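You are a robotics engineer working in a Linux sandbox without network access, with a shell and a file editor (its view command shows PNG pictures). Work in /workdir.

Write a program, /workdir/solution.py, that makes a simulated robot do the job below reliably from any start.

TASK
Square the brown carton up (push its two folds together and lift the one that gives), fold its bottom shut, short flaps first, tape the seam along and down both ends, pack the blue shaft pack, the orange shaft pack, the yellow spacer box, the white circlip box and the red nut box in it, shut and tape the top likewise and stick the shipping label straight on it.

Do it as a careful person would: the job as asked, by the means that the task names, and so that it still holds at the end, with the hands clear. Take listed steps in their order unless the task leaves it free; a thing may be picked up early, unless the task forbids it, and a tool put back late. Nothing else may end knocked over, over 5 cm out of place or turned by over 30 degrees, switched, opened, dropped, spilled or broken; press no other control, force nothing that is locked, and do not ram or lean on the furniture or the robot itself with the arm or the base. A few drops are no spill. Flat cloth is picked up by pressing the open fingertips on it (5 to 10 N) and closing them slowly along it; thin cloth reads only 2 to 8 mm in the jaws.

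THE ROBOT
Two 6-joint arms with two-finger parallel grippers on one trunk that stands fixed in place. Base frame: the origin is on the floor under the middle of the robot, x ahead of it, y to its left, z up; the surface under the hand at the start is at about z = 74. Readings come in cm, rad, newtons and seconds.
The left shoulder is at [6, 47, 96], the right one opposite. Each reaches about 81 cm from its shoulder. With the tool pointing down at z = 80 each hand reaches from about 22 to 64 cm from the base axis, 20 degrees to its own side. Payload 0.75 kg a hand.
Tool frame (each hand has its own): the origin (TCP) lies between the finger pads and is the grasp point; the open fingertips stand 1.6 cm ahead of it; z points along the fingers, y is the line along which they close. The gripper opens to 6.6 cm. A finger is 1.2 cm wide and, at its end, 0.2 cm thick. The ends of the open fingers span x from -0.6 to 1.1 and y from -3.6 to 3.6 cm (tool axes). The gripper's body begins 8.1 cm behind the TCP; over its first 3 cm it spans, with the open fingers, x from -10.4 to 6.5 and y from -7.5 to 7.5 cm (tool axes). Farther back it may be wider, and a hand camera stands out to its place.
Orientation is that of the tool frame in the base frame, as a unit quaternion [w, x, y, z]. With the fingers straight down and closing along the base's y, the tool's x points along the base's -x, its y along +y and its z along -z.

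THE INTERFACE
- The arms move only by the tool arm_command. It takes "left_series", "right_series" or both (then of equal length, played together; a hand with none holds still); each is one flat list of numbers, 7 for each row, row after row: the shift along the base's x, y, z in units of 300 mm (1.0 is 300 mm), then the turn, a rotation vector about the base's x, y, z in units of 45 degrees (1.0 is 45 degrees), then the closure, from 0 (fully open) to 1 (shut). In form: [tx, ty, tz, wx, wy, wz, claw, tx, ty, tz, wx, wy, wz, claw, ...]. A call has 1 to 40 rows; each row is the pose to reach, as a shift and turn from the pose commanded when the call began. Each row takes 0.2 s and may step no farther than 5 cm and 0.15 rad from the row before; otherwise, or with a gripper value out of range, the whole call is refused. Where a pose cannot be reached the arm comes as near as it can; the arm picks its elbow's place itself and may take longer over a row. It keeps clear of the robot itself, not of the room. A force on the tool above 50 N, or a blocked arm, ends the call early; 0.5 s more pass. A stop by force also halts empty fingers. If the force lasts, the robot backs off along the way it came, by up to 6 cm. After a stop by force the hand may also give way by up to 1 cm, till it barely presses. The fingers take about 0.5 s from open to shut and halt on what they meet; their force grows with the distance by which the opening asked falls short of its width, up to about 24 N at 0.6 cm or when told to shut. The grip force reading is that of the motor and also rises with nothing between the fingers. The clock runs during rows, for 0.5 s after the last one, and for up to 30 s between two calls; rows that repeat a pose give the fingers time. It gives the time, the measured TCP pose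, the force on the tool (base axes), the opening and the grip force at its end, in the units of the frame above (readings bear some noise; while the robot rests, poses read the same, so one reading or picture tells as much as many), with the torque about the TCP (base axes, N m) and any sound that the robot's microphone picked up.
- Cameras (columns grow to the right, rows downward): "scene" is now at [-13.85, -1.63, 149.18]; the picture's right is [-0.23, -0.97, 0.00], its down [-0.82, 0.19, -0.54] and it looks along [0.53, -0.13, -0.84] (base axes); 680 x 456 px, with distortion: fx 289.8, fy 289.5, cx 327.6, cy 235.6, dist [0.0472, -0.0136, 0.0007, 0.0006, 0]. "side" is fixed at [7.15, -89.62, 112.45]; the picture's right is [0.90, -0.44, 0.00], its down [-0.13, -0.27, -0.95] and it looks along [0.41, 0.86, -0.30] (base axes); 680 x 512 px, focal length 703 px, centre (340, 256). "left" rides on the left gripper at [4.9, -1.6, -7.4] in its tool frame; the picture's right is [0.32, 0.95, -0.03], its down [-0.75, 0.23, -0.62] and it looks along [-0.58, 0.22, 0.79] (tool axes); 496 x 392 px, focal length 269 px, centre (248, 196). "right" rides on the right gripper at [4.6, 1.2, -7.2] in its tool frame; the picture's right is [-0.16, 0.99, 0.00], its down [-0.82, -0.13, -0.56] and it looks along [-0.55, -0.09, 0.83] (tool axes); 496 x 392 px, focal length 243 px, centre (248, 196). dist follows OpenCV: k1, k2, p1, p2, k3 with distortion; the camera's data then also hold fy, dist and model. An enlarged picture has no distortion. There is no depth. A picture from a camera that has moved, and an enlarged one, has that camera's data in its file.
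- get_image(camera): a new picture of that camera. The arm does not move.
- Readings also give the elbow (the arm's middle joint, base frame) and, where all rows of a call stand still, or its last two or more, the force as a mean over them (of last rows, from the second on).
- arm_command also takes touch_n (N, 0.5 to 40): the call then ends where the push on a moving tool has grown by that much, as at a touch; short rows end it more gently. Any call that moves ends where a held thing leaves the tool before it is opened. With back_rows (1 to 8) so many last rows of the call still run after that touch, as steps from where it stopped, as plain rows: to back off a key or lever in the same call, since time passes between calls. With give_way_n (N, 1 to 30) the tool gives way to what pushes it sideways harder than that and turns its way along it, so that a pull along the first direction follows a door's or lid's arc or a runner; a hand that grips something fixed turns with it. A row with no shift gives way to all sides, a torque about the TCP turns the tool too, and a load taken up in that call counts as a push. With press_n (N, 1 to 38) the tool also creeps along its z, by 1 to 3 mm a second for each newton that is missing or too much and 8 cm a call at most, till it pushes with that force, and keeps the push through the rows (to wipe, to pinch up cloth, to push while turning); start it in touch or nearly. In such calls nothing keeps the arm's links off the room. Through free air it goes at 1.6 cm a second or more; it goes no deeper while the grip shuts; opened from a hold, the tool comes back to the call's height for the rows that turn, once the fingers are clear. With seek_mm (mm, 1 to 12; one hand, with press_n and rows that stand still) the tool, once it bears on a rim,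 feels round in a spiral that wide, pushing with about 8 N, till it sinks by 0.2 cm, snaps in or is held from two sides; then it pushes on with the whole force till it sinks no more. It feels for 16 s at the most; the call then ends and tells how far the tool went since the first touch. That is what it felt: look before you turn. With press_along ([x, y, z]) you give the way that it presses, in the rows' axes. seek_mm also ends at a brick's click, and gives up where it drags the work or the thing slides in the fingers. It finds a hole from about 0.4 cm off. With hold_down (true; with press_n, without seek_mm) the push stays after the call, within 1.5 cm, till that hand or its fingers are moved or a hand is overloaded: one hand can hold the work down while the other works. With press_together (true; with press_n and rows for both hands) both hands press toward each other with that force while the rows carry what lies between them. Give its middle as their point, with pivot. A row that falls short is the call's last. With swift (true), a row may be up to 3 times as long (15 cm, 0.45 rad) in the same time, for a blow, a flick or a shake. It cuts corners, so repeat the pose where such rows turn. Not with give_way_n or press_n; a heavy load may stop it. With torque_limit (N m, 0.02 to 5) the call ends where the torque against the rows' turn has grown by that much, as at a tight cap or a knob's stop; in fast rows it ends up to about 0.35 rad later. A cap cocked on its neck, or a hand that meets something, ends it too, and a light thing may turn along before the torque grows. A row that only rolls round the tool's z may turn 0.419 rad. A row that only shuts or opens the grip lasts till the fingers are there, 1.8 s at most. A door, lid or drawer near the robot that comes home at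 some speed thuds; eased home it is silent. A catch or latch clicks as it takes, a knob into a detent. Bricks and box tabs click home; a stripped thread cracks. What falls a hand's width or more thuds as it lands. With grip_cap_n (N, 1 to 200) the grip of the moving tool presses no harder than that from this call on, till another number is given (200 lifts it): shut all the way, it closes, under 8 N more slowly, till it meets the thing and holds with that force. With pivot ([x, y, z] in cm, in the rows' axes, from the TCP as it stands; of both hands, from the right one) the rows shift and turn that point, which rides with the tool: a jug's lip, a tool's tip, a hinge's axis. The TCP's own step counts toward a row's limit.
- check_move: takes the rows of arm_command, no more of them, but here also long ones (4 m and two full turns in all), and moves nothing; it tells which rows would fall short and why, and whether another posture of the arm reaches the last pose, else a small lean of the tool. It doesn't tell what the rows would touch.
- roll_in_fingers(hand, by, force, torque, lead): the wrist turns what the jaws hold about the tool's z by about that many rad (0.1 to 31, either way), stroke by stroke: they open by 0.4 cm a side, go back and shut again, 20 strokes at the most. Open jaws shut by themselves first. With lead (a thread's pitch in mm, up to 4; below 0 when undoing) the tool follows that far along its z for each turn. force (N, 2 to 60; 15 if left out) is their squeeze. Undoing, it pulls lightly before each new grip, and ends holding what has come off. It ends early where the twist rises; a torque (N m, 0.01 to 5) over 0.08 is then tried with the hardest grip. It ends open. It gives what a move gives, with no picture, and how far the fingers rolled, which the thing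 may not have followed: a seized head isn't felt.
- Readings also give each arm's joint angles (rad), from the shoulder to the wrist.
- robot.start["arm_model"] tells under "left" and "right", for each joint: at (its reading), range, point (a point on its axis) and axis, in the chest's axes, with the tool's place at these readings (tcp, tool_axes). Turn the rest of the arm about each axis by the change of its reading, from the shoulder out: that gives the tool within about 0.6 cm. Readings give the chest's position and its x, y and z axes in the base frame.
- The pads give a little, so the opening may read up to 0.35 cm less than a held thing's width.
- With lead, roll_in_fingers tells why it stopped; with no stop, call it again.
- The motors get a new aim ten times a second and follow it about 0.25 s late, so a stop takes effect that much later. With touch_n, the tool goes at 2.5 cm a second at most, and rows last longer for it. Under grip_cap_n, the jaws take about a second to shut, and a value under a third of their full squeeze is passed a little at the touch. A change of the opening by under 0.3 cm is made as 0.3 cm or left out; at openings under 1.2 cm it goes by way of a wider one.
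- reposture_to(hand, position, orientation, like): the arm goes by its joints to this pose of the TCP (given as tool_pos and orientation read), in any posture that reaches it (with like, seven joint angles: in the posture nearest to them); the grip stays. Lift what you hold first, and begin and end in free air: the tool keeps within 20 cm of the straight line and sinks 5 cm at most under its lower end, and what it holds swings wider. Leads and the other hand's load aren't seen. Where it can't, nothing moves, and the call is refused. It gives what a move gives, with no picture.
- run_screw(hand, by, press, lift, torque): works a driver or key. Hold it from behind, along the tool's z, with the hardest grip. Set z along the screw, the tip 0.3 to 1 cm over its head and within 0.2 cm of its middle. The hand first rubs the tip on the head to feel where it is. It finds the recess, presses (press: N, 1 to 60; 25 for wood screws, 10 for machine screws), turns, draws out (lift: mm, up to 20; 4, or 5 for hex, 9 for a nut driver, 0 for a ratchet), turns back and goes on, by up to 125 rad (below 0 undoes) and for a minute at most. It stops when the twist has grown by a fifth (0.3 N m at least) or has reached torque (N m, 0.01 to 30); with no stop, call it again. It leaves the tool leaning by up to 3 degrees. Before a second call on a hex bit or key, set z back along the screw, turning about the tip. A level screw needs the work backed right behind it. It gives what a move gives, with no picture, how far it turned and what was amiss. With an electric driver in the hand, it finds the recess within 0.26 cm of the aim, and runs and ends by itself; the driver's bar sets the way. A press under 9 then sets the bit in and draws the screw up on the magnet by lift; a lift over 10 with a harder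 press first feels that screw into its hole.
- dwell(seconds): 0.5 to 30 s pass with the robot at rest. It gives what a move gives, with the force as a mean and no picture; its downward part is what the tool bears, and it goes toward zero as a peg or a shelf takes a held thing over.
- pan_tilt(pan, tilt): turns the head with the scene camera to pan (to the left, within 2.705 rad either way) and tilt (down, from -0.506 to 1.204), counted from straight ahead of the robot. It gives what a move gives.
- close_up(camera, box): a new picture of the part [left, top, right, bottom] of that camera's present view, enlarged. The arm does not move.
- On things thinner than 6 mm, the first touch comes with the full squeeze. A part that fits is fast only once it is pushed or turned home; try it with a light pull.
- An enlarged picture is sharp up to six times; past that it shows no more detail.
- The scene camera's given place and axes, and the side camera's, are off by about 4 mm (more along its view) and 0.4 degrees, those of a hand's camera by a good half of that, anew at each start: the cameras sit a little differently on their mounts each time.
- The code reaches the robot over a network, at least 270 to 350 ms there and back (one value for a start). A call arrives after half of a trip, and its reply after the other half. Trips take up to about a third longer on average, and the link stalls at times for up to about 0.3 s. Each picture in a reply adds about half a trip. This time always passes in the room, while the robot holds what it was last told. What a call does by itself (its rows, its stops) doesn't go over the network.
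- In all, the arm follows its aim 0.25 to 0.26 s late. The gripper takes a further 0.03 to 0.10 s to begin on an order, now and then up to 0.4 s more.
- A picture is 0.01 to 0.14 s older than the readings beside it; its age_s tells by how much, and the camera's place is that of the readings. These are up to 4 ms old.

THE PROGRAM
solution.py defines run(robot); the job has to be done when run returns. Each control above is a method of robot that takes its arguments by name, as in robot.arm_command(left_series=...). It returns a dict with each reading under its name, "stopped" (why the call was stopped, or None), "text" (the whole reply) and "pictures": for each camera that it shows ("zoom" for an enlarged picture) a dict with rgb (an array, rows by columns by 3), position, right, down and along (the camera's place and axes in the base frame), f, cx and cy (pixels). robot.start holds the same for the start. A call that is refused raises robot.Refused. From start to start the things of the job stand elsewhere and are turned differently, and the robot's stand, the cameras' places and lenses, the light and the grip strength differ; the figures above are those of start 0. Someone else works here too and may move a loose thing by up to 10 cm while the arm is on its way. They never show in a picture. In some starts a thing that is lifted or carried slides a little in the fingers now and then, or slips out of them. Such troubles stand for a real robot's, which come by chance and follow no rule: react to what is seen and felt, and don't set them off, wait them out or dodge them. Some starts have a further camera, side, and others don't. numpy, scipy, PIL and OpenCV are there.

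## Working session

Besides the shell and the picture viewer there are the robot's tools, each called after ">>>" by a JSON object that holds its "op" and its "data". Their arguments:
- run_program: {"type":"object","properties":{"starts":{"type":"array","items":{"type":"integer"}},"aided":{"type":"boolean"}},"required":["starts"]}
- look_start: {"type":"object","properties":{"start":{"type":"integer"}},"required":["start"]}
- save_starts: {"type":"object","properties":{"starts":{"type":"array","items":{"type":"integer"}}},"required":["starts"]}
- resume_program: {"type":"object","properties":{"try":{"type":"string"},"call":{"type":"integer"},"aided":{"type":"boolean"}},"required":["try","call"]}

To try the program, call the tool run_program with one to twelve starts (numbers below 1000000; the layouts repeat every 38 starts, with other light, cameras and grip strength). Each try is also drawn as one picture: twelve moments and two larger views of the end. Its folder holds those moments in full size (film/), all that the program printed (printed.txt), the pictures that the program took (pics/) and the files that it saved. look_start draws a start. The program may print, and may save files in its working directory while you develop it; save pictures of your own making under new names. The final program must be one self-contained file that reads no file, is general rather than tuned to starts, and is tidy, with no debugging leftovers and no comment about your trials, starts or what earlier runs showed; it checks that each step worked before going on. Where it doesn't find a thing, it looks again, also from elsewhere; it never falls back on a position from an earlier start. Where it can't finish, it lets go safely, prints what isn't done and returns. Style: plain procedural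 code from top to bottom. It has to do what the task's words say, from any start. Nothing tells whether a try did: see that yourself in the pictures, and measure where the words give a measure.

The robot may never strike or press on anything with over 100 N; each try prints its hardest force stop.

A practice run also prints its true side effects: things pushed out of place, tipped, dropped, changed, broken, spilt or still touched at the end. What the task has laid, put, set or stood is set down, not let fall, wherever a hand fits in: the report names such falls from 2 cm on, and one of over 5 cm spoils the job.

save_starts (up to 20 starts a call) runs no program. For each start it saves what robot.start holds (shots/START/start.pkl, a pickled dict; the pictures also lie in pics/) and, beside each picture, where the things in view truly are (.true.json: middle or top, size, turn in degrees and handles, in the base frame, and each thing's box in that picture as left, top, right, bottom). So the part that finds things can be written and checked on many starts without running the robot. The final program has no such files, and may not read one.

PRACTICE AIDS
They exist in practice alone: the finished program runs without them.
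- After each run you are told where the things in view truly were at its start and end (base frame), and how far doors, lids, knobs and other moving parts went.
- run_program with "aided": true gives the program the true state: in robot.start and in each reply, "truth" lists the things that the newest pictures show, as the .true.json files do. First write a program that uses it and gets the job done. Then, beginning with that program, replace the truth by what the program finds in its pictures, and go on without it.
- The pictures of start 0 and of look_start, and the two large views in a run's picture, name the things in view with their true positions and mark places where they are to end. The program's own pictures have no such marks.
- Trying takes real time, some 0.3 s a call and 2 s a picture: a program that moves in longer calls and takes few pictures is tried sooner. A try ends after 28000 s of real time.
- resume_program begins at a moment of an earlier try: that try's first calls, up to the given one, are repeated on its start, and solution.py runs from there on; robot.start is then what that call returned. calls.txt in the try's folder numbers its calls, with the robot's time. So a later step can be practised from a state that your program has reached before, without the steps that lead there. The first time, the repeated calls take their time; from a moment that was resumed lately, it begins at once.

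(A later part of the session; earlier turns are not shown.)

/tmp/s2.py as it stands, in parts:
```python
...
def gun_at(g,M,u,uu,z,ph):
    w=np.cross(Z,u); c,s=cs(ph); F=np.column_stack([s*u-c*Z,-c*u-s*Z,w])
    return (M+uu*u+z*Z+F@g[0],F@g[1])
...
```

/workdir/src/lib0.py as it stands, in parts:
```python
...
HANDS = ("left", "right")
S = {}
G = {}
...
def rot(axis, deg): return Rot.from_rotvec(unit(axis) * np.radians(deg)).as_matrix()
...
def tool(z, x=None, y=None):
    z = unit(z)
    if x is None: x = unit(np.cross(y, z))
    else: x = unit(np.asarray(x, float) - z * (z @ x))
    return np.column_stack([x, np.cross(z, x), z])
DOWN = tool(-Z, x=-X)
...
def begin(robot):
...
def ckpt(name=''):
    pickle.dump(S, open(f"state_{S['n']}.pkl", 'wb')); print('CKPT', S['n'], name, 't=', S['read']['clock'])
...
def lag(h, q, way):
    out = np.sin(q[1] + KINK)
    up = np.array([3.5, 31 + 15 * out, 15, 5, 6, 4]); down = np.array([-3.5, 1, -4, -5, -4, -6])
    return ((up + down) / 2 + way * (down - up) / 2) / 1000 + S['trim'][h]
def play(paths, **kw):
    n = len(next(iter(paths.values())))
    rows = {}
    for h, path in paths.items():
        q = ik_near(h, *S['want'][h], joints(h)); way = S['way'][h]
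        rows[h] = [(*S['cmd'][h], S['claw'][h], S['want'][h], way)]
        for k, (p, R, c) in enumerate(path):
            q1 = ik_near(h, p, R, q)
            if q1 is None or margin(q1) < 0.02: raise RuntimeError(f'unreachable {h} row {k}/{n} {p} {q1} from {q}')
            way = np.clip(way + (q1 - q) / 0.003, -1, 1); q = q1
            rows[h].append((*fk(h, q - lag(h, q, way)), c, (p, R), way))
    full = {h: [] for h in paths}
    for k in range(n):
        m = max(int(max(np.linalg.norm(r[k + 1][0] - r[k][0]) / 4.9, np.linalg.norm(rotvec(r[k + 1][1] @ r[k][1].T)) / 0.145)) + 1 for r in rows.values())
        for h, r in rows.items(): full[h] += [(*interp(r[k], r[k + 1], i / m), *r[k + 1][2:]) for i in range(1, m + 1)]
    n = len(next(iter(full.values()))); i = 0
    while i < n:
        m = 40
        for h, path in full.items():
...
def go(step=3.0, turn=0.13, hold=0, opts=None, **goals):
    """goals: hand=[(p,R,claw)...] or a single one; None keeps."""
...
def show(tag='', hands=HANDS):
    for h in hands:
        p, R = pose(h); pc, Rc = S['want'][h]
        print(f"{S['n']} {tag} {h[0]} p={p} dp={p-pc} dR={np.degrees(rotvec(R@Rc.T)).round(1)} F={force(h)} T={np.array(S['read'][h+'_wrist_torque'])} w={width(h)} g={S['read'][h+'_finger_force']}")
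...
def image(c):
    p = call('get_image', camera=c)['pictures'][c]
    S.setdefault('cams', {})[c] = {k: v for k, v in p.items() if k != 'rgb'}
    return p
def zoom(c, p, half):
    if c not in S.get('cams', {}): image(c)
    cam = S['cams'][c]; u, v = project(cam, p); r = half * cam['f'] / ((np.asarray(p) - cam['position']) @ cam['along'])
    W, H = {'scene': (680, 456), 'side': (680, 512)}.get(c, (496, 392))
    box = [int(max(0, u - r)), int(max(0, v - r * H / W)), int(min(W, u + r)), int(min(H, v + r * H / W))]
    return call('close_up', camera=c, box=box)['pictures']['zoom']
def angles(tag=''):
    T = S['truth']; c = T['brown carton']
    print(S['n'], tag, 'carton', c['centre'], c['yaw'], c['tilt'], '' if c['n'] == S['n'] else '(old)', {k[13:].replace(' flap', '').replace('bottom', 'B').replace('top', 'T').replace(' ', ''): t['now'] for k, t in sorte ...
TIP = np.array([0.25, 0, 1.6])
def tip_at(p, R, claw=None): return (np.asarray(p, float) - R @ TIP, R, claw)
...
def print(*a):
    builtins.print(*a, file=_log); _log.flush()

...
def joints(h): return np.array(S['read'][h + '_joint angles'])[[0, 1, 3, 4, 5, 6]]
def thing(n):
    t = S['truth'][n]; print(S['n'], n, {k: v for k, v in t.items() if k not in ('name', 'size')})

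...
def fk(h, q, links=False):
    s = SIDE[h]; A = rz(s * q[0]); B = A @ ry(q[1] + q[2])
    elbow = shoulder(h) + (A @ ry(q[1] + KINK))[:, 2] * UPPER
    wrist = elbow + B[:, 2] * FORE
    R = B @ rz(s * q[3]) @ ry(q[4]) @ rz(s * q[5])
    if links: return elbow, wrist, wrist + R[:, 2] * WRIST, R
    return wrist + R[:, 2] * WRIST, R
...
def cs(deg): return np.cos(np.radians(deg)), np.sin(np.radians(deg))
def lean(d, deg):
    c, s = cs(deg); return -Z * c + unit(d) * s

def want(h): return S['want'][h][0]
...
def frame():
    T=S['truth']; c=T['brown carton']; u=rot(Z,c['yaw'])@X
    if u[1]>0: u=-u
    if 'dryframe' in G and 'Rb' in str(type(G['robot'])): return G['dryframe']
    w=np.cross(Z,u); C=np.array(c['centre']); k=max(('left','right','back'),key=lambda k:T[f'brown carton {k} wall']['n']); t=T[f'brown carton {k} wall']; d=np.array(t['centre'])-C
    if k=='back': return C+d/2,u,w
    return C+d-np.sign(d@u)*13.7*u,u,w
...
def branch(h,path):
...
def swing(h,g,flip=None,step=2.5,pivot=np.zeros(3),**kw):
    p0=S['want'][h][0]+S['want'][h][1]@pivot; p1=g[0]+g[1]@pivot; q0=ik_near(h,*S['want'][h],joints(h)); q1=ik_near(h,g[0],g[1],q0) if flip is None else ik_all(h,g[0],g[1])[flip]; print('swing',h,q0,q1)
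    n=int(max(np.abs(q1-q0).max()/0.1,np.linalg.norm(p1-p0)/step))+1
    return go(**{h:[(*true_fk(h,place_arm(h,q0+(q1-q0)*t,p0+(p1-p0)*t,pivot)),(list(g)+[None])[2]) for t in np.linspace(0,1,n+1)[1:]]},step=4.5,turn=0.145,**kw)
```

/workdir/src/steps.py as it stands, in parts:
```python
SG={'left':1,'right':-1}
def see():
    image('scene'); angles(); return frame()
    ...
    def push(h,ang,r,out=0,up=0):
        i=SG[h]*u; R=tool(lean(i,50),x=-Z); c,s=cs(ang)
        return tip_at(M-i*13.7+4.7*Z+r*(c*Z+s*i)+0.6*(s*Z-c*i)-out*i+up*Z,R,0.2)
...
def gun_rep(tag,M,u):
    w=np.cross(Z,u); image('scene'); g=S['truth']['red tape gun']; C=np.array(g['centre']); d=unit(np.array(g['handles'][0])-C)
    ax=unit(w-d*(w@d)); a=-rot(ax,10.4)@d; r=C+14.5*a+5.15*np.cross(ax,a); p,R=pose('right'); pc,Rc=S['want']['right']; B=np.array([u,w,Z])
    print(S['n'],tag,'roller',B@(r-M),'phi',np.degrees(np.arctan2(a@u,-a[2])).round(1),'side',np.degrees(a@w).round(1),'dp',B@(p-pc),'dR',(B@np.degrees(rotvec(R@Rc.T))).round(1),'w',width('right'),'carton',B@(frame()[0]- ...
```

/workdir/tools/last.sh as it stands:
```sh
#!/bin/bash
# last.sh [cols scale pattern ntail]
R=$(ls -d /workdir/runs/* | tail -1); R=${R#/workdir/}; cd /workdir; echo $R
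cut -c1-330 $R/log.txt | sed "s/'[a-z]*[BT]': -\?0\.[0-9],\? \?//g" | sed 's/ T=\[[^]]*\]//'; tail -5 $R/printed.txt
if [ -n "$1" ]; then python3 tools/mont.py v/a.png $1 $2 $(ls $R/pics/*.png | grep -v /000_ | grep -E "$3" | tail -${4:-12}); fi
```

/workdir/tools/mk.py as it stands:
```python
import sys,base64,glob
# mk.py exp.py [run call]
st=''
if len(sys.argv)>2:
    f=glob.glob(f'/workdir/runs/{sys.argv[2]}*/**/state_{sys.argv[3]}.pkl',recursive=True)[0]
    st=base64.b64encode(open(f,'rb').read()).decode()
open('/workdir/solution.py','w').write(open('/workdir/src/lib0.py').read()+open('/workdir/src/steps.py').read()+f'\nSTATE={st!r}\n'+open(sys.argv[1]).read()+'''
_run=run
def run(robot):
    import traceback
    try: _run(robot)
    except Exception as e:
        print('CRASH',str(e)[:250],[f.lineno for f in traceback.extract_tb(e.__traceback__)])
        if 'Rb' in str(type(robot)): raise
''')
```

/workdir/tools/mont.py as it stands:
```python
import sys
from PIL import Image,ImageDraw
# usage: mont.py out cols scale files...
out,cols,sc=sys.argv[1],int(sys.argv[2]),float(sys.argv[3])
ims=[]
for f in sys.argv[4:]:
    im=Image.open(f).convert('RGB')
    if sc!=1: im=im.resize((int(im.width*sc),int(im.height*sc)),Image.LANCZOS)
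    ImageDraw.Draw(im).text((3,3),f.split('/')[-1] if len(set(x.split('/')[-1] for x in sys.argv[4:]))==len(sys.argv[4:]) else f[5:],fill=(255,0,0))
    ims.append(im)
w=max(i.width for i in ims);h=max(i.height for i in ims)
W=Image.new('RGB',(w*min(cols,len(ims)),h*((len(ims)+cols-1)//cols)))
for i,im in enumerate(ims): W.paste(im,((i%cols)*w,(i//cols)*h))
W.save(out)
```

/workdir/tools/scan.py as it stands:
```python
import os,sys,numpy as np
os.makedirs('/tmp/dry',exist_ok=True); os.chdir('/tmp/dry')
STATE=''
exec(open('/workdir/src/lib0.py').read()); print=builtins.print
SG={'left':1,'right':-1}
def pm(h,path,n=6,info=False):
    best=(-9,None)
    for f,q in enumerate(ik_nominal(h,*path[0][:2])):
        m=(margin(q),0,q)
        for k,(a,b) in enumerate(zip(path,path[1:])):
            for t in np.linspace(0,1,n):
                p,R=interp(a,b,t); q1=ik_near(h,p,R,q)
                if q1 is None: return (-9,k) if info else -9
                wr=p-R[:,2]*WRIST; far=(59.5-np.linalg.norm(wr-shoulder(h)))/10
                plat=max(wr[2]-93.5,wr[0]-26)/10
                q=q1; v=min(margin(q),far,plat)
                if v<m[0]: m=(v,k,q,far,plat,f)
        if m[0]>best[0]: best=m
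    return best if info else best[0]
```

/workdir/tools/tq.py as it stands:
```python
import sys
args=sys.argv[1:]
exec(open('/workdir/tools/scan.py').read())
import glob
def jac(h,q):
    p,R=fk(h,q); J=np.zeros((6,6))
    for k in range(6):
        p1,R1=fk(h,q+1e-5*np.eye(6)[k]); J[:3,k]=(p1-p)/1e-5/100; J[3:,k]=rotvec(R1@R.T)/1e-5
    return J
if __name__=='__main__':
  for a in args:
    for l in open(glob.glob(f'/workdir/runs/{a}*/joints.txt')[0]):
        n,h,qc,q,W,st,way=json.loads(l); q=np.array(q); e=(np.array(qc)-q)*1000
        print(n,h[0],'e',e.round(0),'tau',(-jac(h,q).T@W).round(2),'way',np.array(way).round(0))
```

View /workdir/v/a.png

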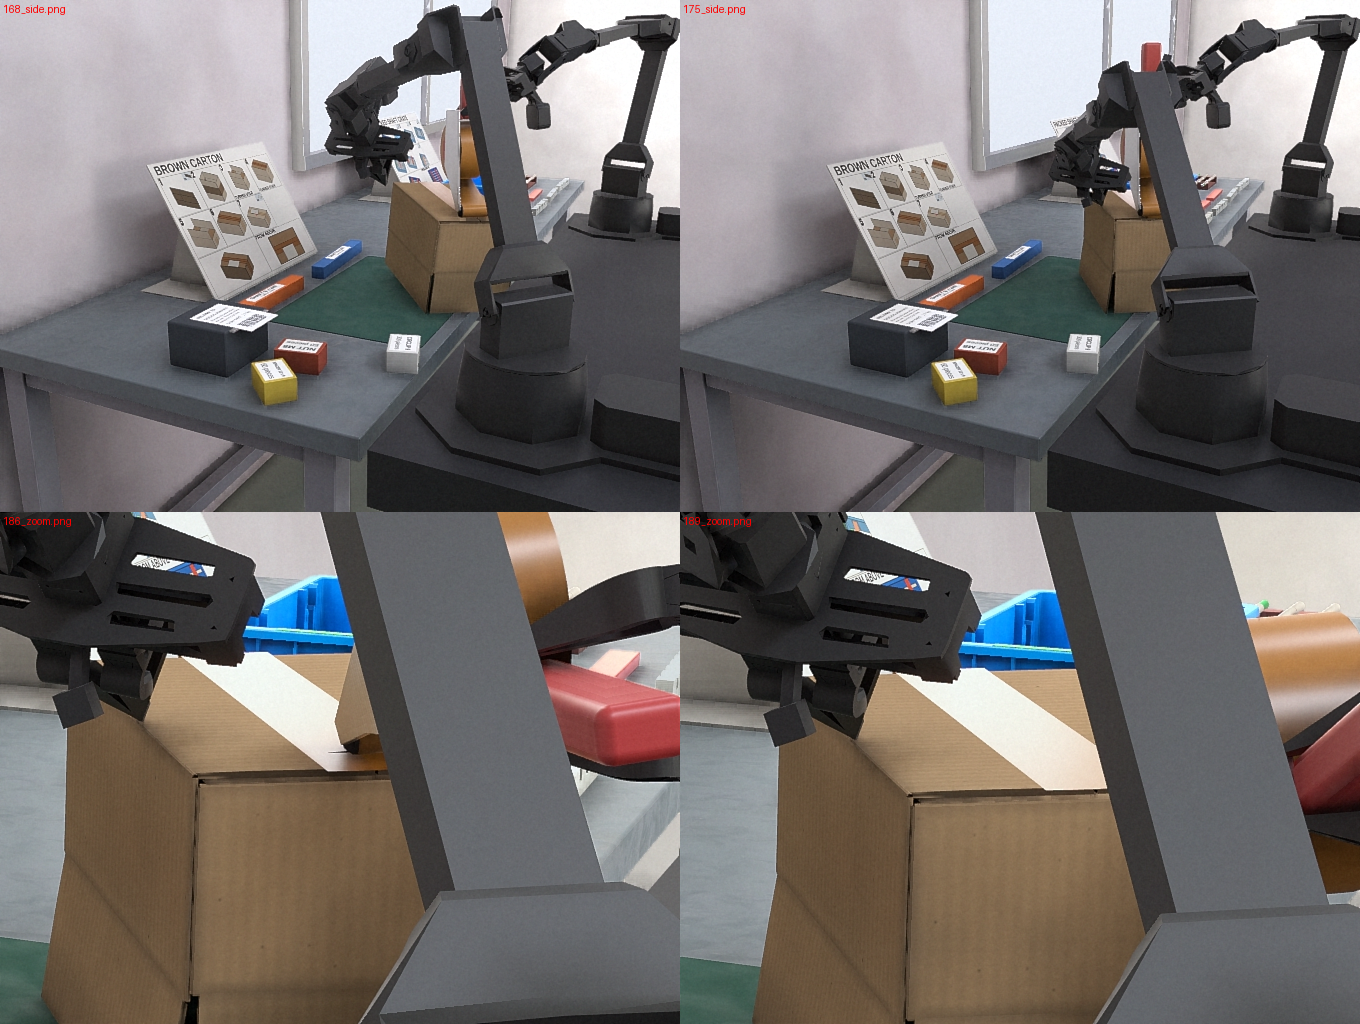

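```bash
cd /workdir && python3 tools/tq.py 047 | grep " l "; python3 - <<'E'
import sys
sys.argv=['']
__name__='x'
exec(open('/workdir/tools/tq.py').read())
for f in glob.glob('/workdir/runs/047*/joints.txt'):
    for l in open(f):
        n,h,qc,q,W,st,way=json.loads(l); q=np.array(q)
        if h=='left' and n in (112,137): print(n,q,np.array(W),'Jz',jac(h,q)[2])
E
```

```text
110 l e [ 1. 43. 17.  2. 11. 15.] tau [ 0.18 12.9   8.92  0.77  2.59  0.03] way [ 1.  1.  1. -1. -1.  1.]
111 l e [-0. 64. 26. 14.  9. 10.] tau [ 0.19 16.73 11.63  1.13  3.17  0.13] way [ 1.  1.  1. -1. -1.  1.]
112 l e [-0. 73. 30. 11. 13. 17.] tau [-0.35 18.53 12.73  1.2   3.51  0.18] way [ 1.  1.  1. -1. -1.  1.]
125 l e [ -3.   0. -23.   4.  10.   3.] tau [-1.08 -0.28 -2.81  0.67 -1.84  0.06] way [-1.  1. -1.  1.  1. -1.]
133 l e [ 5. 23. 14. -8.  3.  0.] tau [ 1.28  9.61  7.62 -1.56  2.28  0.04] way [ 1.  1.  1.  1. -1. -1.]
134 l e [  7.  45.  21. -14.  10.  -4.] tau [ 2.1  14.64 11.23 -2.25  3.17  0.09] way [ 1.  1.  1.  1. -1. -1.]
135 l e [  8.  62.  24. -20.   9.  -1.] tau [ 1.5  16.9  11.93 -2.49  2.66  0.11] way [ 1.  1.  1.  1. -1. -1.]
136 l e [  8.  73.  28. -21.   5.  -1.] tau [ 1.96 18.39 11.98 -2.47  2.23  0.09] way [ 1.  1.  1.  1. -1. -1.]
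137 l e [  8.  78.  28. -26.   0.  -1.] tau [ 1.56 20.54 12.71 -2.77  1.8   0.07] way [ 1.  1.  1.  1. -1. -1.]
112 [ 1.19  0.57  1.39 -0.56  0.35  0.78] [ 0.   -1.9  29.1   0.29 -0.24  0.17] Jz [ 0.   -0.64 -0.43 -0.03 -0.12  0.  ]
137 [ 0.88  0.73  1.1   0.9   0.71 -1.24] [ 1.5   2.5  31.3   0.1   0.02 -0.15] Jz [ 0.   -0.66 -0.42  0.1  -0.06  0.  ]
```

```bash
cd /workdir && python3 - <<'E'
s=open('src/lib0.py').read()
s=s.replace("""            rows[h].append((*fk(h, q - lag(h, q, way)), c, (p, R), way))""","""            F = F0 + (F1 - F0) * (k + 1) / n
            rows[h].append((*fk(h, q - lag(h, q, way) + bend(h, q, F)), c, (p, R), way))""")
s=s.replace("""        rows[h] = [(*S['cmd'][h], S['claw'][h], S['want'][h], way)]""","""        rows[h] = [(*S['cmd'][h], S['claw'][h], S['want'][h], way)]
        F0 = S.setdefault('F', {}).get(h, np.zeros(3)); F1 = S['F'][h] = push.get(h, F0)""")
s=s.replace("def play(paths, **kw):","""KP = np.array([200, 250, 420, 110, 200, 20.])
def bend(h, q, F):
    if not np.any(F): return 0
    def at(q): p, R = fk(h, q); return p + R @ TIP
    return np.array([(at(q + 1e-4 * e) - at(q)) @ F / 1e-2 for e in np.eye(6)]) / KP
def play(paths, push={}, **kw):""")
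s+='''def lean_on(n=5,**F):
    return play({h:[(*S['want'][h],S['claw'][h])]*n for h in F},push=F)
'''
open('src/lib0.py','w').write(s)
E
cat > exp/e39.py <<'E'
def run(robot):
    begin(robot); M,u=S['M'],S['u']; w=np.cross(Z,u); G["dryframe"]=(M,u,w)
    M,u,w=see(); dw=-0.5
    def gun(*a): return gun_at(M+dw*w,u,*a)
    go(right=gun(-5,5.0,-14),step=1)
    go(right=gun(-5,9.3,-14),step=1); dw=0.3; swing('right',gun(-5.5,9.3,0),1,pivot=-S['gun'][1].T@S['gun'][0])
    go(right=[gun(-5.5,5,0),gun(-8,5,0)],step=1); gun_rep('top',M,u)
    R=tool(lean(u-w,50),y=u+w)
    go(left=[tip_at(M-3*u+12*w+8*Z,R,1),tip_at(M-3*u+5.5*w+7*Z,R,1),tip_at(M-3*u+5.5*w+5.6*Z,R,1)],step=1.5); lean_on(left=-25*Z); show(); gun_rep('held',M,u); ckpt()
    M,u,w=frame(); dw=0.9
    for a in [(-12,5.2,30),(-14,5.3,50),(-15.3,5.8,62),(-15,4.6,66),(-13.3,4.4,68),(-13.3,1,68)]:
        go(right=gun(*a),step=0.6,turn=0.08); gun_rep('last',M,u)
    image('side')
    go(right=gun(-20,1,68),step=1); gun_rep('off',M,u); lean_on(left=0*Z); go(left=[(want('left')+10*Z+5*w,),([35,25,112],DOWN)])
    go(right=gun(-20,12,60)); zoom('scene',M,20); ckpt()
    p,R=S['gunhome']; go(right=gun(-8,14,10)); swing('right',(p+33*Z,R),0); swing('right',(p+12*Z,R),0); swing('right',(p+0.8*Z,R),1,step=1.5)
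    go(right=(None,None,0.2),hold=2); swing('right',(p+14*Z,R),0); go(right=(p+30*Z,)); see(); thing('red tape gun'); ckpt()
E
python3 tools/mk.py exp/e39.py 047 125 && python3 tools/dry.py 20 2>&1 | tail -1;  grep swing /tmp/dry/log.txt
```

```text
dry ok
swing right [ 0.59 -0.32  1.98  0.49  0.55  2.87] [ 0.87 -0.3   1.9   2.91 -0.56  0.3 ]
swing right [ 1.12 -0.2   1.65  2.56 -0.85  0.52] [-0.02 -0.21  1.8   0.05  0.96 -0.07]
swing right [-0.02 -0.21  1.8   0.05  0.96 -0.07] [-0.02  0.07  2.26  0.17  0.23 -0.21]
swing right [-0.02  0.07  2.26  0.17  0.23 -0.21] [-0.02  0.42  2.3  -0.2  -0.17  0.15]
swing right [-0.02  0.42  2.3  -0.2  -0.17  0.15] [-0.02  0.02  2.24  0.13  0.3  -0.17]
```

>>> {"op": "resume_program", "data": {"try": "047_start20", "call": 125, "aided": true}}

```text
start 20: the program ran to its end; ended at 303 s after 36 calls; force stops 0; side effects: none; picture: runs/048_start20/film.png
truly, at the start (base frame, cm): brown carton middle [44.3, -0.7, 74.1], turned -92.0 degrees; blue shaft pack middle [64.3, -24.6, 75.1], turned -84.0 degrees; brown carton inside top [39.8, -0.5, 82.2], turned -92.0 degrees; orange shaft pack middle [63.7, 7.4, 75.1], turned -90.0 degrees; yellow spacer box middle [42.9, 37.6, 75.4], turned 138.0 degrees; white circlip box middle [30.3, 18.5, 75.4], turned 103.0 degrees; red nut box middle [43.8, 28.4, 75.4], turned 12.0 degrees; shipping label middle [54.1, 31.2, 81.2], turned -89.0 degrees; brown carton left bottom flap middle [35.8, 5.2, 74.7], turned to 0.0 degrees (shut 90.0, open 0.0); label feeder middle [56.7, 31.2, 77.4], turned -89.0 degrees; brown carton left wall middle [44.5, 4.8, 74.7], turned to 2.0 degrees (shut 90.0, open 0.0); brown carton front bottom flap middle [35.2, -0.3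, 74.1], turned to 0.0 degrees (shut 90.0, open 0.0); brown carton back bottom flap middle [34.6, -16.3, 75.0], turned to 0.0 degrees (shut 90.0, open 0.0); brown carton left top flap middle [53.2, 4.5, 74.7], turned to 0.0 degrees (shut 90.0, open 0.0); brown carton back wall middle [43.7, -16.6, 75.0], turned to 178.0 degrees (shut 90.0, open 0.0); brown carton front top flap middle [53.4, -1.0, 74.1], turned to 0.0 degrees (shut 90.0, open 0.0)
truly, at the end (base frame, cm): brown carton middle [30.6, -22.9, 87.0], turned -49.0 degrees; blue shaft pack middle [64.3, -24.6, 75.1], turned -84.0 degrees; brown carton inside top [36.8, -17.5, 91.5], turned -49.0 degrees; orange shaft pack middle [63.7, 7.4, 75.1], turned -90.0 degrees; yellow spacer box middle [42.9, 37.6, 75.4], turned 138.0 degrees; white circlip box middle [29.9, 20.1, 75.4], turned 108.0 degrees; red nut box middle [43.8, 28.4, 75.4], turned 12.0 degrees; shipping label middle [54.1, 31.2, 81.2], turned -89.0 degrees; brown carton right bottom flap middle [43.0, -24.8, 91.7], turned to 90.0 degrees (shut 90.0, open 0.0); brown carton right wall middle [45.7, -27.9, 87.0], turned to 90.2 degrees (shut 90.0, open 0.0); red tape gun middle [50.0, -45.3, 76.6], turned 4.0 degrees; brown carton front bottom flap middle [33.7, -20.2, 92.1], turned to 90.2 degrees (shut 90.0, open 0.0); brown carton back bottom flap middle [39.9, -14.8, 92.1], turned to 90.3 degrees (shut 90.0, open 0.0); brown carton back wall middle [43.0, -12.2, 87.0], turned to 89.8 degrees (shut 90.0, open 0.0); brown carton front top flap middle [30.7, -22.8, 77.9], turned to 1.6 degrees (shut 90.0, open 0.0); brown carton left bottom flap middle [30.5, -10.2, 91.7], turned to 90.0 degrees (shut 90.0, open 0.0)
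truly, parts that move: brown carton left bottom flap turns from 90 (shut) to 0 (open) degrees: 0 at the start, 0 to 90 on the way, 90 at the end; brown carton left wall turns from 90 (shut) to 0 (open) degrees: 2 at the start, 2 to 90.2 on the way, 90.2 at the end; brown carton front bottom flap turns from 90 (shut) to 0 (open) degrees: 0 at the start, 0 to 90.3 on the way, 90.2 at the end; brown carton back bottom flap turns from 90 (shut) to 0 (open) degrees: 0 at the start, 0 to 90.3 on the way, 90.3 at the end; brown carton left top flap turns from 90 (shut) to 0 (open) degrees: 0 at the start, 0 to 0 on the way, 0 at the end; brown carton back wall turns from 90 (shut) to 0 (open) degrees: 178 at the start, 89.8 to 178 on the way, 89.8 at the end; brown carton front top flap turns from 90 (shut) to 0 (open) degrees: 0 at the start, 0 to 1.6 on the way, 1.6 at the end; brown carton back top flap turns from 90 (shut) to 0 (open) degrees: -0.7 at the start, -0.7 to 0.4 on the way, 0.4 at the end
```

```bash
cd /workdir && tools/last.sh 2 1 'zoom|side' 2 | sed 's/{.*}//'
```

```text
runs/048_start20
126  carton [30.5, -22.8, 87.0] -50.0 90  
  ! 127 ['heard: rip']
swing right [ 0.6  -0.33  1.98  0.44  0.53  2.93] [ 0.88 -0.3   1.9   2.86 -0.57  0.36]
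  ! 130 ['heard: rip']
131 top roller [-8.59  0.44  6.03] phi -1.4 side 0.3 dp [0.13 0.05 0.84] dR [ 1.3  1.  -0.6] w 2.18 carton [-0.27  0.07 -0.1 ]
133  l p=[ 38.8  -10.85  94.  ] dp=[-0.18 -0.15  0.18] dR=[-0.7  0.   0.1] F=[-0.7 -0.4 26.7] w=0.0 g=23.5
133  r p=[ 34.26 -13.46 111.18] dp=[ 0.04 -0.01  0.85] dR=[ 1.5 -0.4 -0.5] F=[-2.3 -4.7  2.3] w=2.18 g=29.7
134 held roller [-8.69  0.71  6.04] phi -1.5 side 1.2 dp [0.03 0.02 0.85] dR [ 1.3  0.9 -0.5] w 2.18 carton [-0.    0.24  0.  ]
CKPT 134  t= 245.8
  ! 135 ['heard: rip, rip']
136 last roller [-11.56   0.72   6.04] phi 31.3 side -1.2 dp [0.3  0.1  0.66] dR [ 0.6 -1.9  0.5] w 2.18 carton [-0.08  0.07  0.  ]
138 last roller [-14.86   0.1    4.23] phi 49.2 side -2.1 dp [-0.27 -0.14 -0.38] dR [-0.2  0.4  0.5] w 2.2 carton [0.07 0.08 0.  ]
140 last roller [-15.86   0.09   4.51] phi 61.2 side -2.6 dp [-0.12 -0.09 -1.03] dR [-0.9  0.5 -0.4] w 2.18 carton [0.07 0.08 0.  ]
142 last roller [-15.82   0.4    3.38] phi 64.3 side -1.7 dp [-0.21 -0.04 -0.75] dR [-0.7  1.1 -0.1] w 2.18 carton [0.07 0.08 0.  ]
  ! 143 ['heard: rip']
144 last roller [-14.81   0.19   2.08] phi 64.3 side -1.7 dp [-0.56 -0.28 -1.12] dR [-0.   2.1  0.2] w 2.18 carton [0.07 0.08 0.  ]
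  ! 145 ['heard: rip']
146 last roller [-14.74   0.12  -0.92] phi 64.3 side -1.7 dp [-0.51 -0.29 -0.83] dR [0.1 2.3 0.3] w 2.18 carton [0.07 0.08 0.  ]
149 off roller [-20.71  -0.11  -0.86] phi 66.2 side -2.9 dp [-0.03 -0.13 -1.21] dR [-1.   0.4 -0.5] w 2.18 carton [0.07 0.08 0.  ]
  ! 152 ['heard: snap']
CKPT 153  t= 280.2
swing right [ 1.12 -0.2   1.64  2.56 -0.85  0.52] [-0.02 -0.21  1.8   0.05  0.96 -0.07]
swing right [-0.02 -0.21  1.8   0.05  0.96 -0.07] [-0.02  0.07  2.26  0.17  0.23 -0.21]
swing right [-0.02  0.07  2.26  0.17  0.23 -0.21] [-0.02  0.42  2.3  -0.2  -0.17  0.15]
swing right [-0.02  0.42  2.3  -0.2  -0.17  0.15] [-0.02  0.02  2.24  0.13  0.3  -0.17]
161  carton [30.6, -22.9, 87.0] -49.0 90  
161 red tape gun 
CKPT 161  t= 301.9
```

View /workdir/v/a.png

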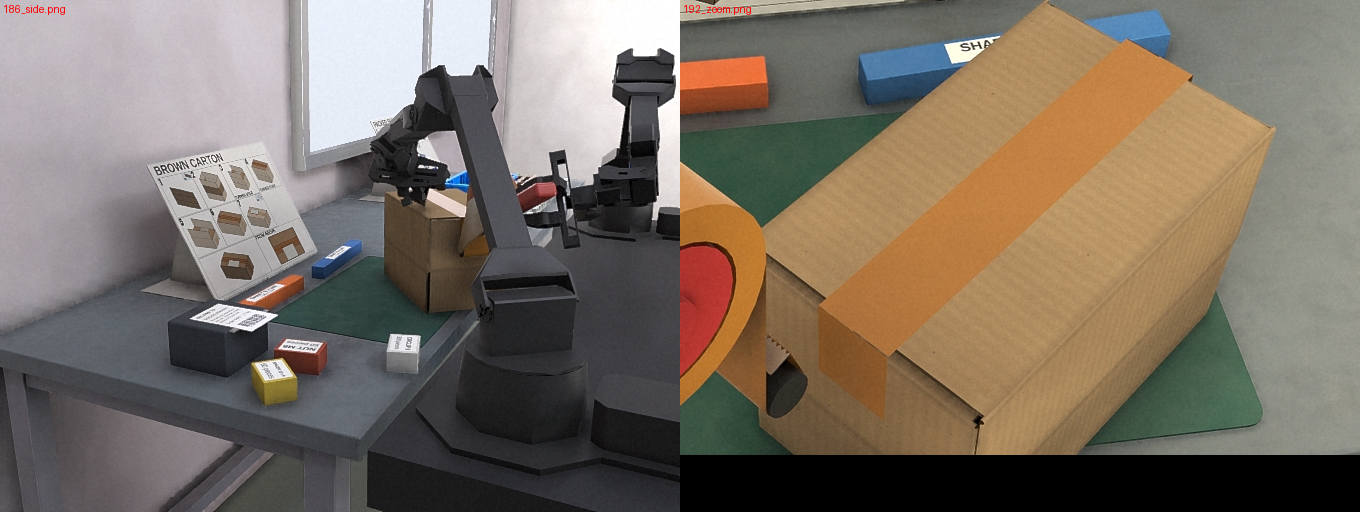

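```bash
cd /workdir
cat > exp/e40.py <<'E'
def run(robot):
    begin(robot); M,u=S['M'],S['u']; w=np.cross(Z,u); G["dryframe"]=(M,u,w)
    M,u,w=see(); z0=M[2]-13.1; y0=np.degrees(np.arctan2(u[0],-u[1]))
    def hold(h,A,yaw,dip,roll,out=0):
        u=rot(Z,yaw)@-Y; i=SG[h]*u; R=tool(lean(i,90-dip),x=rot(u,roll)@Z)
        return tip_at(A-i*(13.9+out+0.6*cs(dip)[1]),R,0)
    def both(l,**kw): go(**{h:[hold(h,*x) for x in l] for h in HANDS},**kw)
    A=M-2*Z; B=np.array([40,-12,96.]); C=np.array([38,-15,z0+5.3+2])
    L=[(A+14*Z,y0,40,0,5),(A,y0,35,0,3),(A+5*Z,y0,30,0),(B,10,0,0),(B,10,0,-90),(B,10,0,-180),(C+6*Z,40,35,-180),(C,40,40,-180),(C,40,40,-180,4)]
    for h in HANDS: P=[hold(h,*x) for x in L]; swing(h,P[0],branch(h,P))
    both([L[1],(A,y0,35,0)],step=1.5); lean_on(**{h:SG[h]*u*20 for h in HANDS}); show(); see(); image('side'); ckpt()
    def carry(l):
        u=rot(Z,l[-1][1])@-Y; both(l,step=1.2,turn=0.1,opts=dict(push={h:SG[h]*u*20 for h in HANDS})); show(); image('scene'); angles(); image('side')
    def mix(a,b,n=8): return [tuple(x+(y-x)*t for x,y in zip(a,b)) for t in np.linspace(0,1,n+1)[1:]]
    carry([L[2]]); carry(mix(L[2],L[3])); carry(mix(L[3],L[4])); carry(mix(L[4],L[5])); carry(mix(L[5],L[6])); carry([L[7]])
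    lean_on(left=0*Z,right=0*Z); both([L[8]],step=1); go(**{h:(want(h)+20*Z,) for h in HANDS}); M,u,w=see(); ckpt()
E
python3 tools/mk.py exp/e40.py 048 161 && python3 tools/dry.py 20 2>&1 | tail -1;  grep swing /tmp/dry/log.txt
```

```text
RuntimeError: unreachable right row 52/57 [ 50.1  -34.19 100.27] [-0.05  0.59  1.2  -2.24 -1.82 -1.95] from [-0.08  0.56  1.27 -2.2  -1.77 -1.91]
swing left [0.62 0.02 1.35 0.08 1.76 0.62] [ 1.36  0.14  1.84 -0.8   0.51 -2.  ]
swing right [-0.02 -0.2   1.9   0.05  0.86 -0.08] [ 0.04  0.73  0.9  -2.41 -2.02 -2.09]
```

```bash
cd /workdir && sed -i 's/-180/180/g; s/0,-90)/0,90)/' exp/e40.py && python3 tools/mk.py exp/e40.py 048 161 && python3 tools/dry.py 20 v 2>&1 | grep -v "^16[0-9] " | tail -22;  grep swing /tmp/dry/log.txt
```

```text
Traceback (most recent call last):
  File "/workdir/tools/dry.py", line 21, in <module>
    m.run(Rb()); print('dry ok')
    ~~~~~^^^^^^
  File "/workdir/solution.py", line 344, in run
    try: _run(robot)
         ~~~~^^^^^^^
  File "/workdir/solution.py", line 338, in run
    carry([L[2]]); carry(mix(L[2],L[3])); carry(mix(L[3],L[4])); carry(mix(L[4],L[5])); carry(mix(L[5],L[6])); carry([L[7]])
                   ~~~~~^^^^^^^^^^^^^^^^
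  File "/workdir/solution.py", line 336, in carry
    u=rot(Z,l[-1][1])@-Y; both(l,step=1.2,turn=0.1,opts=dict(push={h:SG[h]*u*20 for h in HANDS})); show(); image('scene'); angles(); image('side')
                          ~~~~^^^^^^^^^^^^^^^^^^^^^^^^^^^^^^^^^^^^^^^^^^^^^^^^^^^^^^^^^^^^^^^^^^^
  File "/workdir/solution.py", line 330, in both
    def both(l,**kw): go(**{h:[hold(h,*x) for x in l] for h in HANDS},**kw)
                      ~~^^^^^^^^^^^^^^^^^^^^^^^^^^^^^^^^^^^^^^^^^^^^^^^^^^^
  File "/workdir/solution.py", line 129, in go
    return play(paths, **(opts or {}))
  File "/workdir/solution.py", line 81, in play
    if q1 is None or margin(q1) < 0.02: raise RuntimeError(f'unreachable {h} row {k}/{n} {p} {q1} from {q}')
                                        ^^^^^^^^^^^^^^^^^^^^^^^^^^^^^^^^^^^^^^^^^^^^^^^^^^^^^^^^^^^^^^^^^^^^
RuntimeError: unreachable left row 6/16 [30.97 -1.27 92.85] [ 1.07  0.35  2.11  0.08 -0.61  3.12] from [ 1.11  0.35  2.09  0.22 -0.57  3.03]
swing left [0.62 0.02 1.35 0.08 1.76 0.62] [ 1.36  0.14  1.84  2.34 -0.53  1.14]
swing right [-0.02 -0.2   1.9   0.05  0.86 -0.08] [0.04 0.73 0.9  0.73 2.03 1.06]
```

```bash
cd /workdir && cat > /tmp/s3.py <<'E'
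exec(open('/workdir/tools/scan.py').read())
def hold(h,A,yaw,dip,roll,out=0):
    u=rot(Z,yaw)@-Y; i=SG[h]*u; R=rot(u,roll)@tool(lean(i,90-dip),x=Z)
    return tip_at(A-i*(13.9+out+0.6*abs(cs(dip)[1])),R,0)
for x,y,yaw in ((38,-15,40),(38,-12,30),(38,-8,20),(42,-15,35),(38,-6,0)):
  for sg in (1,-1):
    for dy in (0,15,25):
        L=[]
        for r in range(0,181,15):
            c,s=cs(r); z=74+(11.1 if c>0 else 7.3)*abs(c)+8.4*s+12*s**1
            L.append((np.array([x,y+dy/4*s,min(z,96)]),yaw-dy*s,32*c,sg*r))
        o=[]
        for h in HANDS:
            r=pm(h,[hold(h,*a) for a in L],n=3,info=True); o.append(f'{r[0]:.2f} k{r[1]} {r[2].round(1) if len(r)>2 else ""}')
        print(x,y,yaw,sg,dy,o)
E
python3 /tmp/s3.py
```

```text
38 -15 40 1 0 ['-0.06 k11 [ 1.3  0.6  1.9  0.8 -0.5 -0.5]', '-0.10 k8 [ 0.2  1.1  0.6  1.2  2.3 -0.9]']
38 -15 40 1 15 ['-0.06 k11 [ 1.3  0.6  1.9  0.8 -0.5 -0.5]', '0.17 k9 [ 0.1  0.9  1.1  1.   2.  -1.4]']
38 -15 40 1 25 ['-0.06 k11 [ 1.3  0.6  1.9  0.8 -0.5 -0.5]', '0.28 k11 [ 0.1  0.9  1.2  0.8  1.7 -2.3]']
38 -15 40 -1 0 ['-0.11 k2 [ 1.1  0.3  2.1 -3.2  0.5  0.8]', '-0.48 k3 [ 0.2  1.1  0.6 -2.  -2.3 -1. ]']
38 -15 40 -1 15 ['-0.80 k2 [ 0.9  0.2  2.1 -3.9  0.6  1.3]', '-0.22 k2 [ 0.1  0.8  1.1 -2.1 -2.  -1.3]']
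38 -15 40 -1 25 ['-1.14 k2 [ 0.8  0.3  2.1 -4.2  0.8  1.5]', '-0.06 k2 [ 0.1  0.7  1.3 -2.1 -1.9 -1.5]']
38 -12 30 1 0 ['-0.06 k11 [ 1.1  0.5  2.1  0.1 -0.5 -0.1]', '0.13 k7 [ 0.1  0.9  1.1  1.2  2.1 -1.1]']
38 -12 30 1 15 ['-0.06 k11 [ 1.1  0.5  2.1  0.1 -0.5 -0.1]', '0.39 k8 [ 0.1  0.7  1.5  1.1  1.8 -1.3]']
38 -12 30 1 25 ['-0.06 k11 [ 1.1  0.5  2.1  0.1 -0.5 -0.1]', '0.41 k11 [ 0.1  0.8  1.5  0.9  1.5 -2.4]']
38 -12 30 -1 0 ['-0.84 k1 [ 1.   0.2  2.1 -3.9  0.5  1.1]', '-0.24 k3 [ 0.1  0.9  1.1 -2.  -2.1 -1.1]']
38 -12 30 -1 15 ['-1.26 k2 [ 0.7  0.3  2.1 -4.3  0.9  1.5]', '0.00 k2 [ 0.1  0.7  1.4 -2.1 -1.8 -1.4]']
38 -12 30 -1 25 ['-1.50 k2 [ 0.6  0.3  2.  -4.6  1.   1.6]', '0.15 k2 [ 0.2  0.5  1.6 -2.  -1.7 -1.4]']
38 -8 20 1 0 ['-0.25 k2 [ 1.   0.1  2.3  3.3  0.6 -0.9]', '0.35 k8 [ 0.2  0.7  1.4  1.2  1.8 -1.2]']
38 -8 20 1 15 ['0.09 k11 [ 0.9  0.5  2.2  2.6  0.6 -2.9]', '0.52 k11 [ 0.2  0.7  1.7  1.1  1.3 -2.4]']
38 -8 20 1 25 ['0.09 k11 [ 0.9  0.5  2.2  2.6  0.6 -2.9]', '0.52 k11 [ 0.2  0.7  1.7  1.1  1.3 -2.4]']
38 -8 20 -1 0 ['0.09 k5 [ 0.8  0.4  2.3 -0.4 -1.2 -1.4]', '-0.02 k3 [ 0.2  0.7  1.4 -1.9 -1.8 -1.2]']
38 -8 20 -1 15 ['0.09 k11 [ 0.9  0.5  2.2 -0.6 -0.6  0.3]', '0.23 k3 [ 0.2  0.5  1.7 -1.9 -1.6 -1.3]']
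38 -8 20 -1 25 ['0.09 k11 [ 0.9  0.5  2.2 -0.6 -0.6  0.3]', '0.37 k2 [ 0.2  0.4  1.9 -1.8 -1.5 -1.4]']
42 -15 35 1 0 ['-0.06 k11 [ 1.1  0.6  1.9  0.3 -0.4 -0.2]', '-9.00 k7 ']
42 -15 35 1 15 ['-0.06 k11 [ 1.1  0.6  1.9  0.3 -0.4 -0.2]', '0.19 k8 [ 0.1  0.9  1.   1.1  2.  -1.3]']
42 -15 35 1 25 ['-0.06 k11 [ 1.1  0.6  1.9  0.3 -0.4 -0.2]', '0.22 k11 [ 0.1  1.   1.1  0.8  1.7 -2.3]']
42 -15 35 -1 0 ['-0.70 k1 [ 1.   0.3  2.  -3.8  0.4  1.1]', '-9.00 k2 ']
42 -15 35 -1 15 ['-1.17 k2 [ 0.8  0.3  2.  -4.2  0.6  1.5]', '-0.20 k2 [ 0.1  0.9  1.  -2.1 -2.  -1.2]']
42 -15 35 -1 25 ['-1.42 k2 [ 0.6  0.4  1.9 -4.5  0.9  1.7]', '-0.04 k2 [ 0.1  0.8  1.2 -2.1 -1.9 -1.4]']
38 -6 0 1 0 ['0.62 k11 [ 0.6  0.6  2.   1.7  0.8 -2.4]', '0.48 k11 [ 0.3  0.5  2.2  1.5  1.  -2.6]']
38 -6 0 1 15 ['0.54 k7 [ 0.4  0.7  1.5  1.5  1.6 -1. ]', '0.20 k5 [ 0.5  0.3  2.5  2.3  1.3 -1.2]']
38 -6 0 1 25 ['0.39 k6 [ 0.3  0.8  1.3  1.4  1.8 -0.8]', '0.06 k3 [ 0.8  0.1  2.6  3.   1.  -1. ]']
38 -6 0 -1 0 ['0.50 k4 [ 0.5  0.5  1.9 -1.3 -1.3 -1.1]', '0.30 k4 [ 0.2  0.4  2.1 -1.6 -1.5 -1.2]']
38 -6 0 -1 15 ['0.25 k4 [ 0.4  0.7  1.6 -1.7 -1.6 -1. ]', '0.18 k6 [ 0.5  0.3  2.5 -0.8 -1.3 -1.2]']
38 -6 0 -1 25 ['0.07 k4 [ 0.3  0.8  1.3 -1.8 -1.8 -0.9]', '0.09 k5 [ 0.7  0.3  2.6 -0.4 -1.3 -1.5]']
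```

```bash
cd /workdir && cat > exp/e40.py <<'E'
def run(robot):
    begin(robot); M,u=S['M'],S['u']; w=np.cross(Z,u); G["dryframe"]=(M,u,w)
    M,u,w=see(); z0=M[2]-13.1; y0=np.degrees(np.arctan2(u[0],-u[1]))
    def hold(h,A,yaw,dip,roll,out=0):
        u=rot(Z,yaw)@-Y; i=SG[h]*u; R=rot(u,roll)@tool(lean(i,90-dip),x=Z)
        return tip_at(A-i*(13.9+out+0.6*abs(cs(dip)[1])),R,0)
    def both(l,**kw): go(**{h:[hold(h,*x) for x in l] for h in HANDS},**kw)
    A=M-2*Z; C=np.array([38,-15,z0+5.3+2]); L=[]
    for r in range(0,181,10):
        c,s=cs(r); p=A+(C-A)*r/180; p[2]=z0+min(2.5+(11.1 if c>0 else 7.3)*abs(c)+20*s,22)
        L.append((p+5*s*Y,y0+(40-y0)*r/180-20*s,(33 if c>0 else 40)*c,r))
    for h in HANDS: P=[hold(h,*x) for x in [(A+14*Z,y0,33,0,3),(A,y0,33,0)]+L]; swing(h,P[0],branch(h,P))
    both([(A,y0,33,0,3),(A,y0,33,0)],step=1.5); lean_on(**{h:SG[h]*u*20 for h in HANDS}); show(); see(); image('side'); ckpt()
    def carry(l):
        u=rot(Z,l[-1][1])@-Y; both(l,step=1.5,turn=0.1,opts=dict(push={h:SG[h]*u*20 for h in HANDS})); show(); image('scene'); angles(); image('side')
    for k in range(0,19,4): carry(L[k:k+4])
    carry([(C,40,-40,180)])
    lean_on(left=0*Z,right=0*Z); both([(C,40,-40,180,3)],step=1); go(**{h:(want(h)+17*Z,) for h in HANDS}); M,u,w=see(); ckpt()
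E
python3 tools/mk.py exp/e40.py 048 161 && python3 tools/dry.py 20 2>&1 | tail -1;  grep swing /tmp/dry/log.txt
```

```text
dry ok
swing left [0.62 0.02 1.35 0.08 1.76 0.62] [ 1.35  0.19  1.86  1.99 -0.47  1.48]
swing right [-0.02 -0.2   1.9   0.05  0.86 -0.08] [0.05 0.72 0.98 0.83 2.03 1.05]
```

>>> {"op": "resume_program", "data": {"try": "048_start20", "call": 161, "aided": true}}

```text
start 20: the program ran to its end; ended at 317 s after 4 calls; force stops 0; side effects: none; picture: runs/049_start20/film.png
truly, at the start (base frame, cm): brown carton middle [44.3, -0.7, 74.1], turned -92.0 degrees; blue shaft pack middle [64.3, -24.6, 75.1], turned -84.0 degrees; brown carton inside top [39.8, -0.5, 82.2], turned -92.0 degrees; orange shaft pack middle [63.7, 7.4, 75.1], turned -90.0 degrees; yellow spacer box middle [42.9, 37.6, 75.4], turned 138.0 degrees; white circlip box middle [30.3, 18.5, 75.4], turned 103.0 degrees; red nut box middle [43.8, 28.4, 75.4], turned 12.0 degrees; shipping label middle [54.1, 31.2, 81.2], turned -89.0 degrees; brown carton left bottom flap middle [35.8, 5.2, 74.7], turned to 0.0 degrees (shut 90.0, open 0.0); label feeder middle [56.7, 31.2, 77.4], turned -89.0 degrees; brown carton left wall middle [44.5, 4.8, 74.7], turned to 2.0 degrees (shut 90.0, open 0.0); brown carton front bottom flap middle [35.2, -0.3, 74.1], turned to 0.0 degrees (shut 90.0, open 0.0); brown carton back bottom flap middle [34.6, -16.3, 75.0], turned to 0.0 degrees (shut 90.0, open 0.0); brown carton left top flap middle [53.2, 4.5, 74.7], turned to 0.0 degrees (shut 90.0, open 0.0); brown carton back wall middle [43.7, -16.6, 75.0], turned to 178.0 degrees (shut 90.0, open 0.0); brown carton front top flap middle [53.4, -1.0, 74.1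], turned to 0.0 degrees (shut 90.0, open 0.0)
truly, at the end (base frame, cm): brown carton middle [30.6, -22.9, 87.0], turned -49.0 degrees; blue shaft pack middle [64.3, -24.6, 75.1], turned -84.0 degrees; brown carton inside top [36.8, -17.5, 91.5], turned -49.0 degrees; orange shaft pack middle [63.7, 7.4, 75.1], turned -90.0 degrees; yellow spacer box middle [42.9, 37.6, 75.4], turned 138.0 degrees; white circlip box middle [29.9, 20.1, 75.4], turned 108.0 degrees; red nut box middle [43.8, 28.4, 75.4], turned 12.0 degrees; shipping label middle [54.1, 31.2, 81.2], turned -89.0 degrees; brown carton left wall middle [27.9, -7.1, 87.0], turned to 90.2 degrees (shut 90.0, open 0.0); brown carton right wall middle [45.7, -27.9, 87.0], turned to 90.2 degrees (shut 90.0, open 0.0); brown carton right top flap middle [45.7, -27.9, 78.3], turned to -0.0 degrees (shut 90.0, open 0.0); brown carton left top flap middle [27.9, -7.1, 78.3], turned to 0.0 degrees (shut 90.0, open 0.0); brown carton left bottom flap middle [30.5, -10.2, 91.7], turned to 90.0 degrees (shut 90.0, open 0.0); red tape gun middle [50.1, -45.4, 76.6], turned 4.0 degrees; brown carton front bottom flap middle [33.7, -20.2, 92.1], turned to 90.2 degrees (shut 90.0, open 0.0); brown carton back bottom flap middle [39.9, -14.8, 92.1], turned to 90.3 degrees (shut 90.0, open 0.0)
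truly, parts that move: brown carton left bottom flap turns from 90 (shut) to 0 (open) degrees: 0 at the start, 0 to 90 on the way, 90 at the end; brown carton left wall turns from 90 (shut) to 0 (open) degrees: 2 at the start, 2 to 90.2 on the way, 90.2 at the end; brown carton front bottom flap turns from 90 (shut) to 0 (open) degrees: 0 at the start, 0 to 90.3 on the way, 90.2 at the end; brown carton back bottom flap turns from 90 (shut) to 0 (open) degrees: 0 at the start, 0 to 90.3 on the way, 90.3 at the end; brown carton left top flap turns from 90 (shut) to 0 (open) degrees: 0 at the start, 0 to 0 on the way, 0 at the end; brown carton back wall turns from 90 (shut) to 0 (open) degrees: 178 at the start, 89.8 to 178 on the way, 89.8 at the end; brown carton front top flap turns from 90 (shut) to 0 (open) degrees: 0 at the start, 0 to 1.6 on the way, 1.6 at the end; brown carton right bottom flap turns from 90 (shut) to 0 (open) degrees: 90 at the start, 90 to 90 on the way, 90 at the end
```

```bash
cd /workdir && tools/last.sh 3 0.7 'zoom|side' 6 | sed 's/{.*}//'
```

```text
runs/049_start20
162  carton [30.6, -22.9, 87.0] -49.0 90  
swing left [0.62 0.02 1.35 0.08 1.76 0.62] [ 1.36  0.18  1.86  1.99 -0.47  1.48]
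swing right [-0.02 -0.2   1.9   0.05  0.86 -0.08] [0.05 0.72 0.98 0.83 2.03 1.05]
  ! 165 ["left hand out of reach, approached as far as the arm can: row 10 (row 10: the arm would meet the robot's body; short by 1.5 cm and 0.0 rad)"]
CRASH 808]
right_elbow: [33.29, -45.7, 109.79]
left joints allow a turn about the tool's z of: [5.411, -0.698]
right joints allow a turn about the tool's z of: [2.094, -3.84]
chest position: [-0.01, 0.01, 96.01]
chest axes: [[1.0, 0.0, 0.0], [0.0, 1.0, 0.0 [346, 336, 330, 129, 110]Traceback (most recent call last):
  File "/workdir/tools/mont.py", line 11, in <module>
    w=max(i.width for i in ims);h=max(i.height for i in ims)
ValueError: max() iterable argument is empty
```

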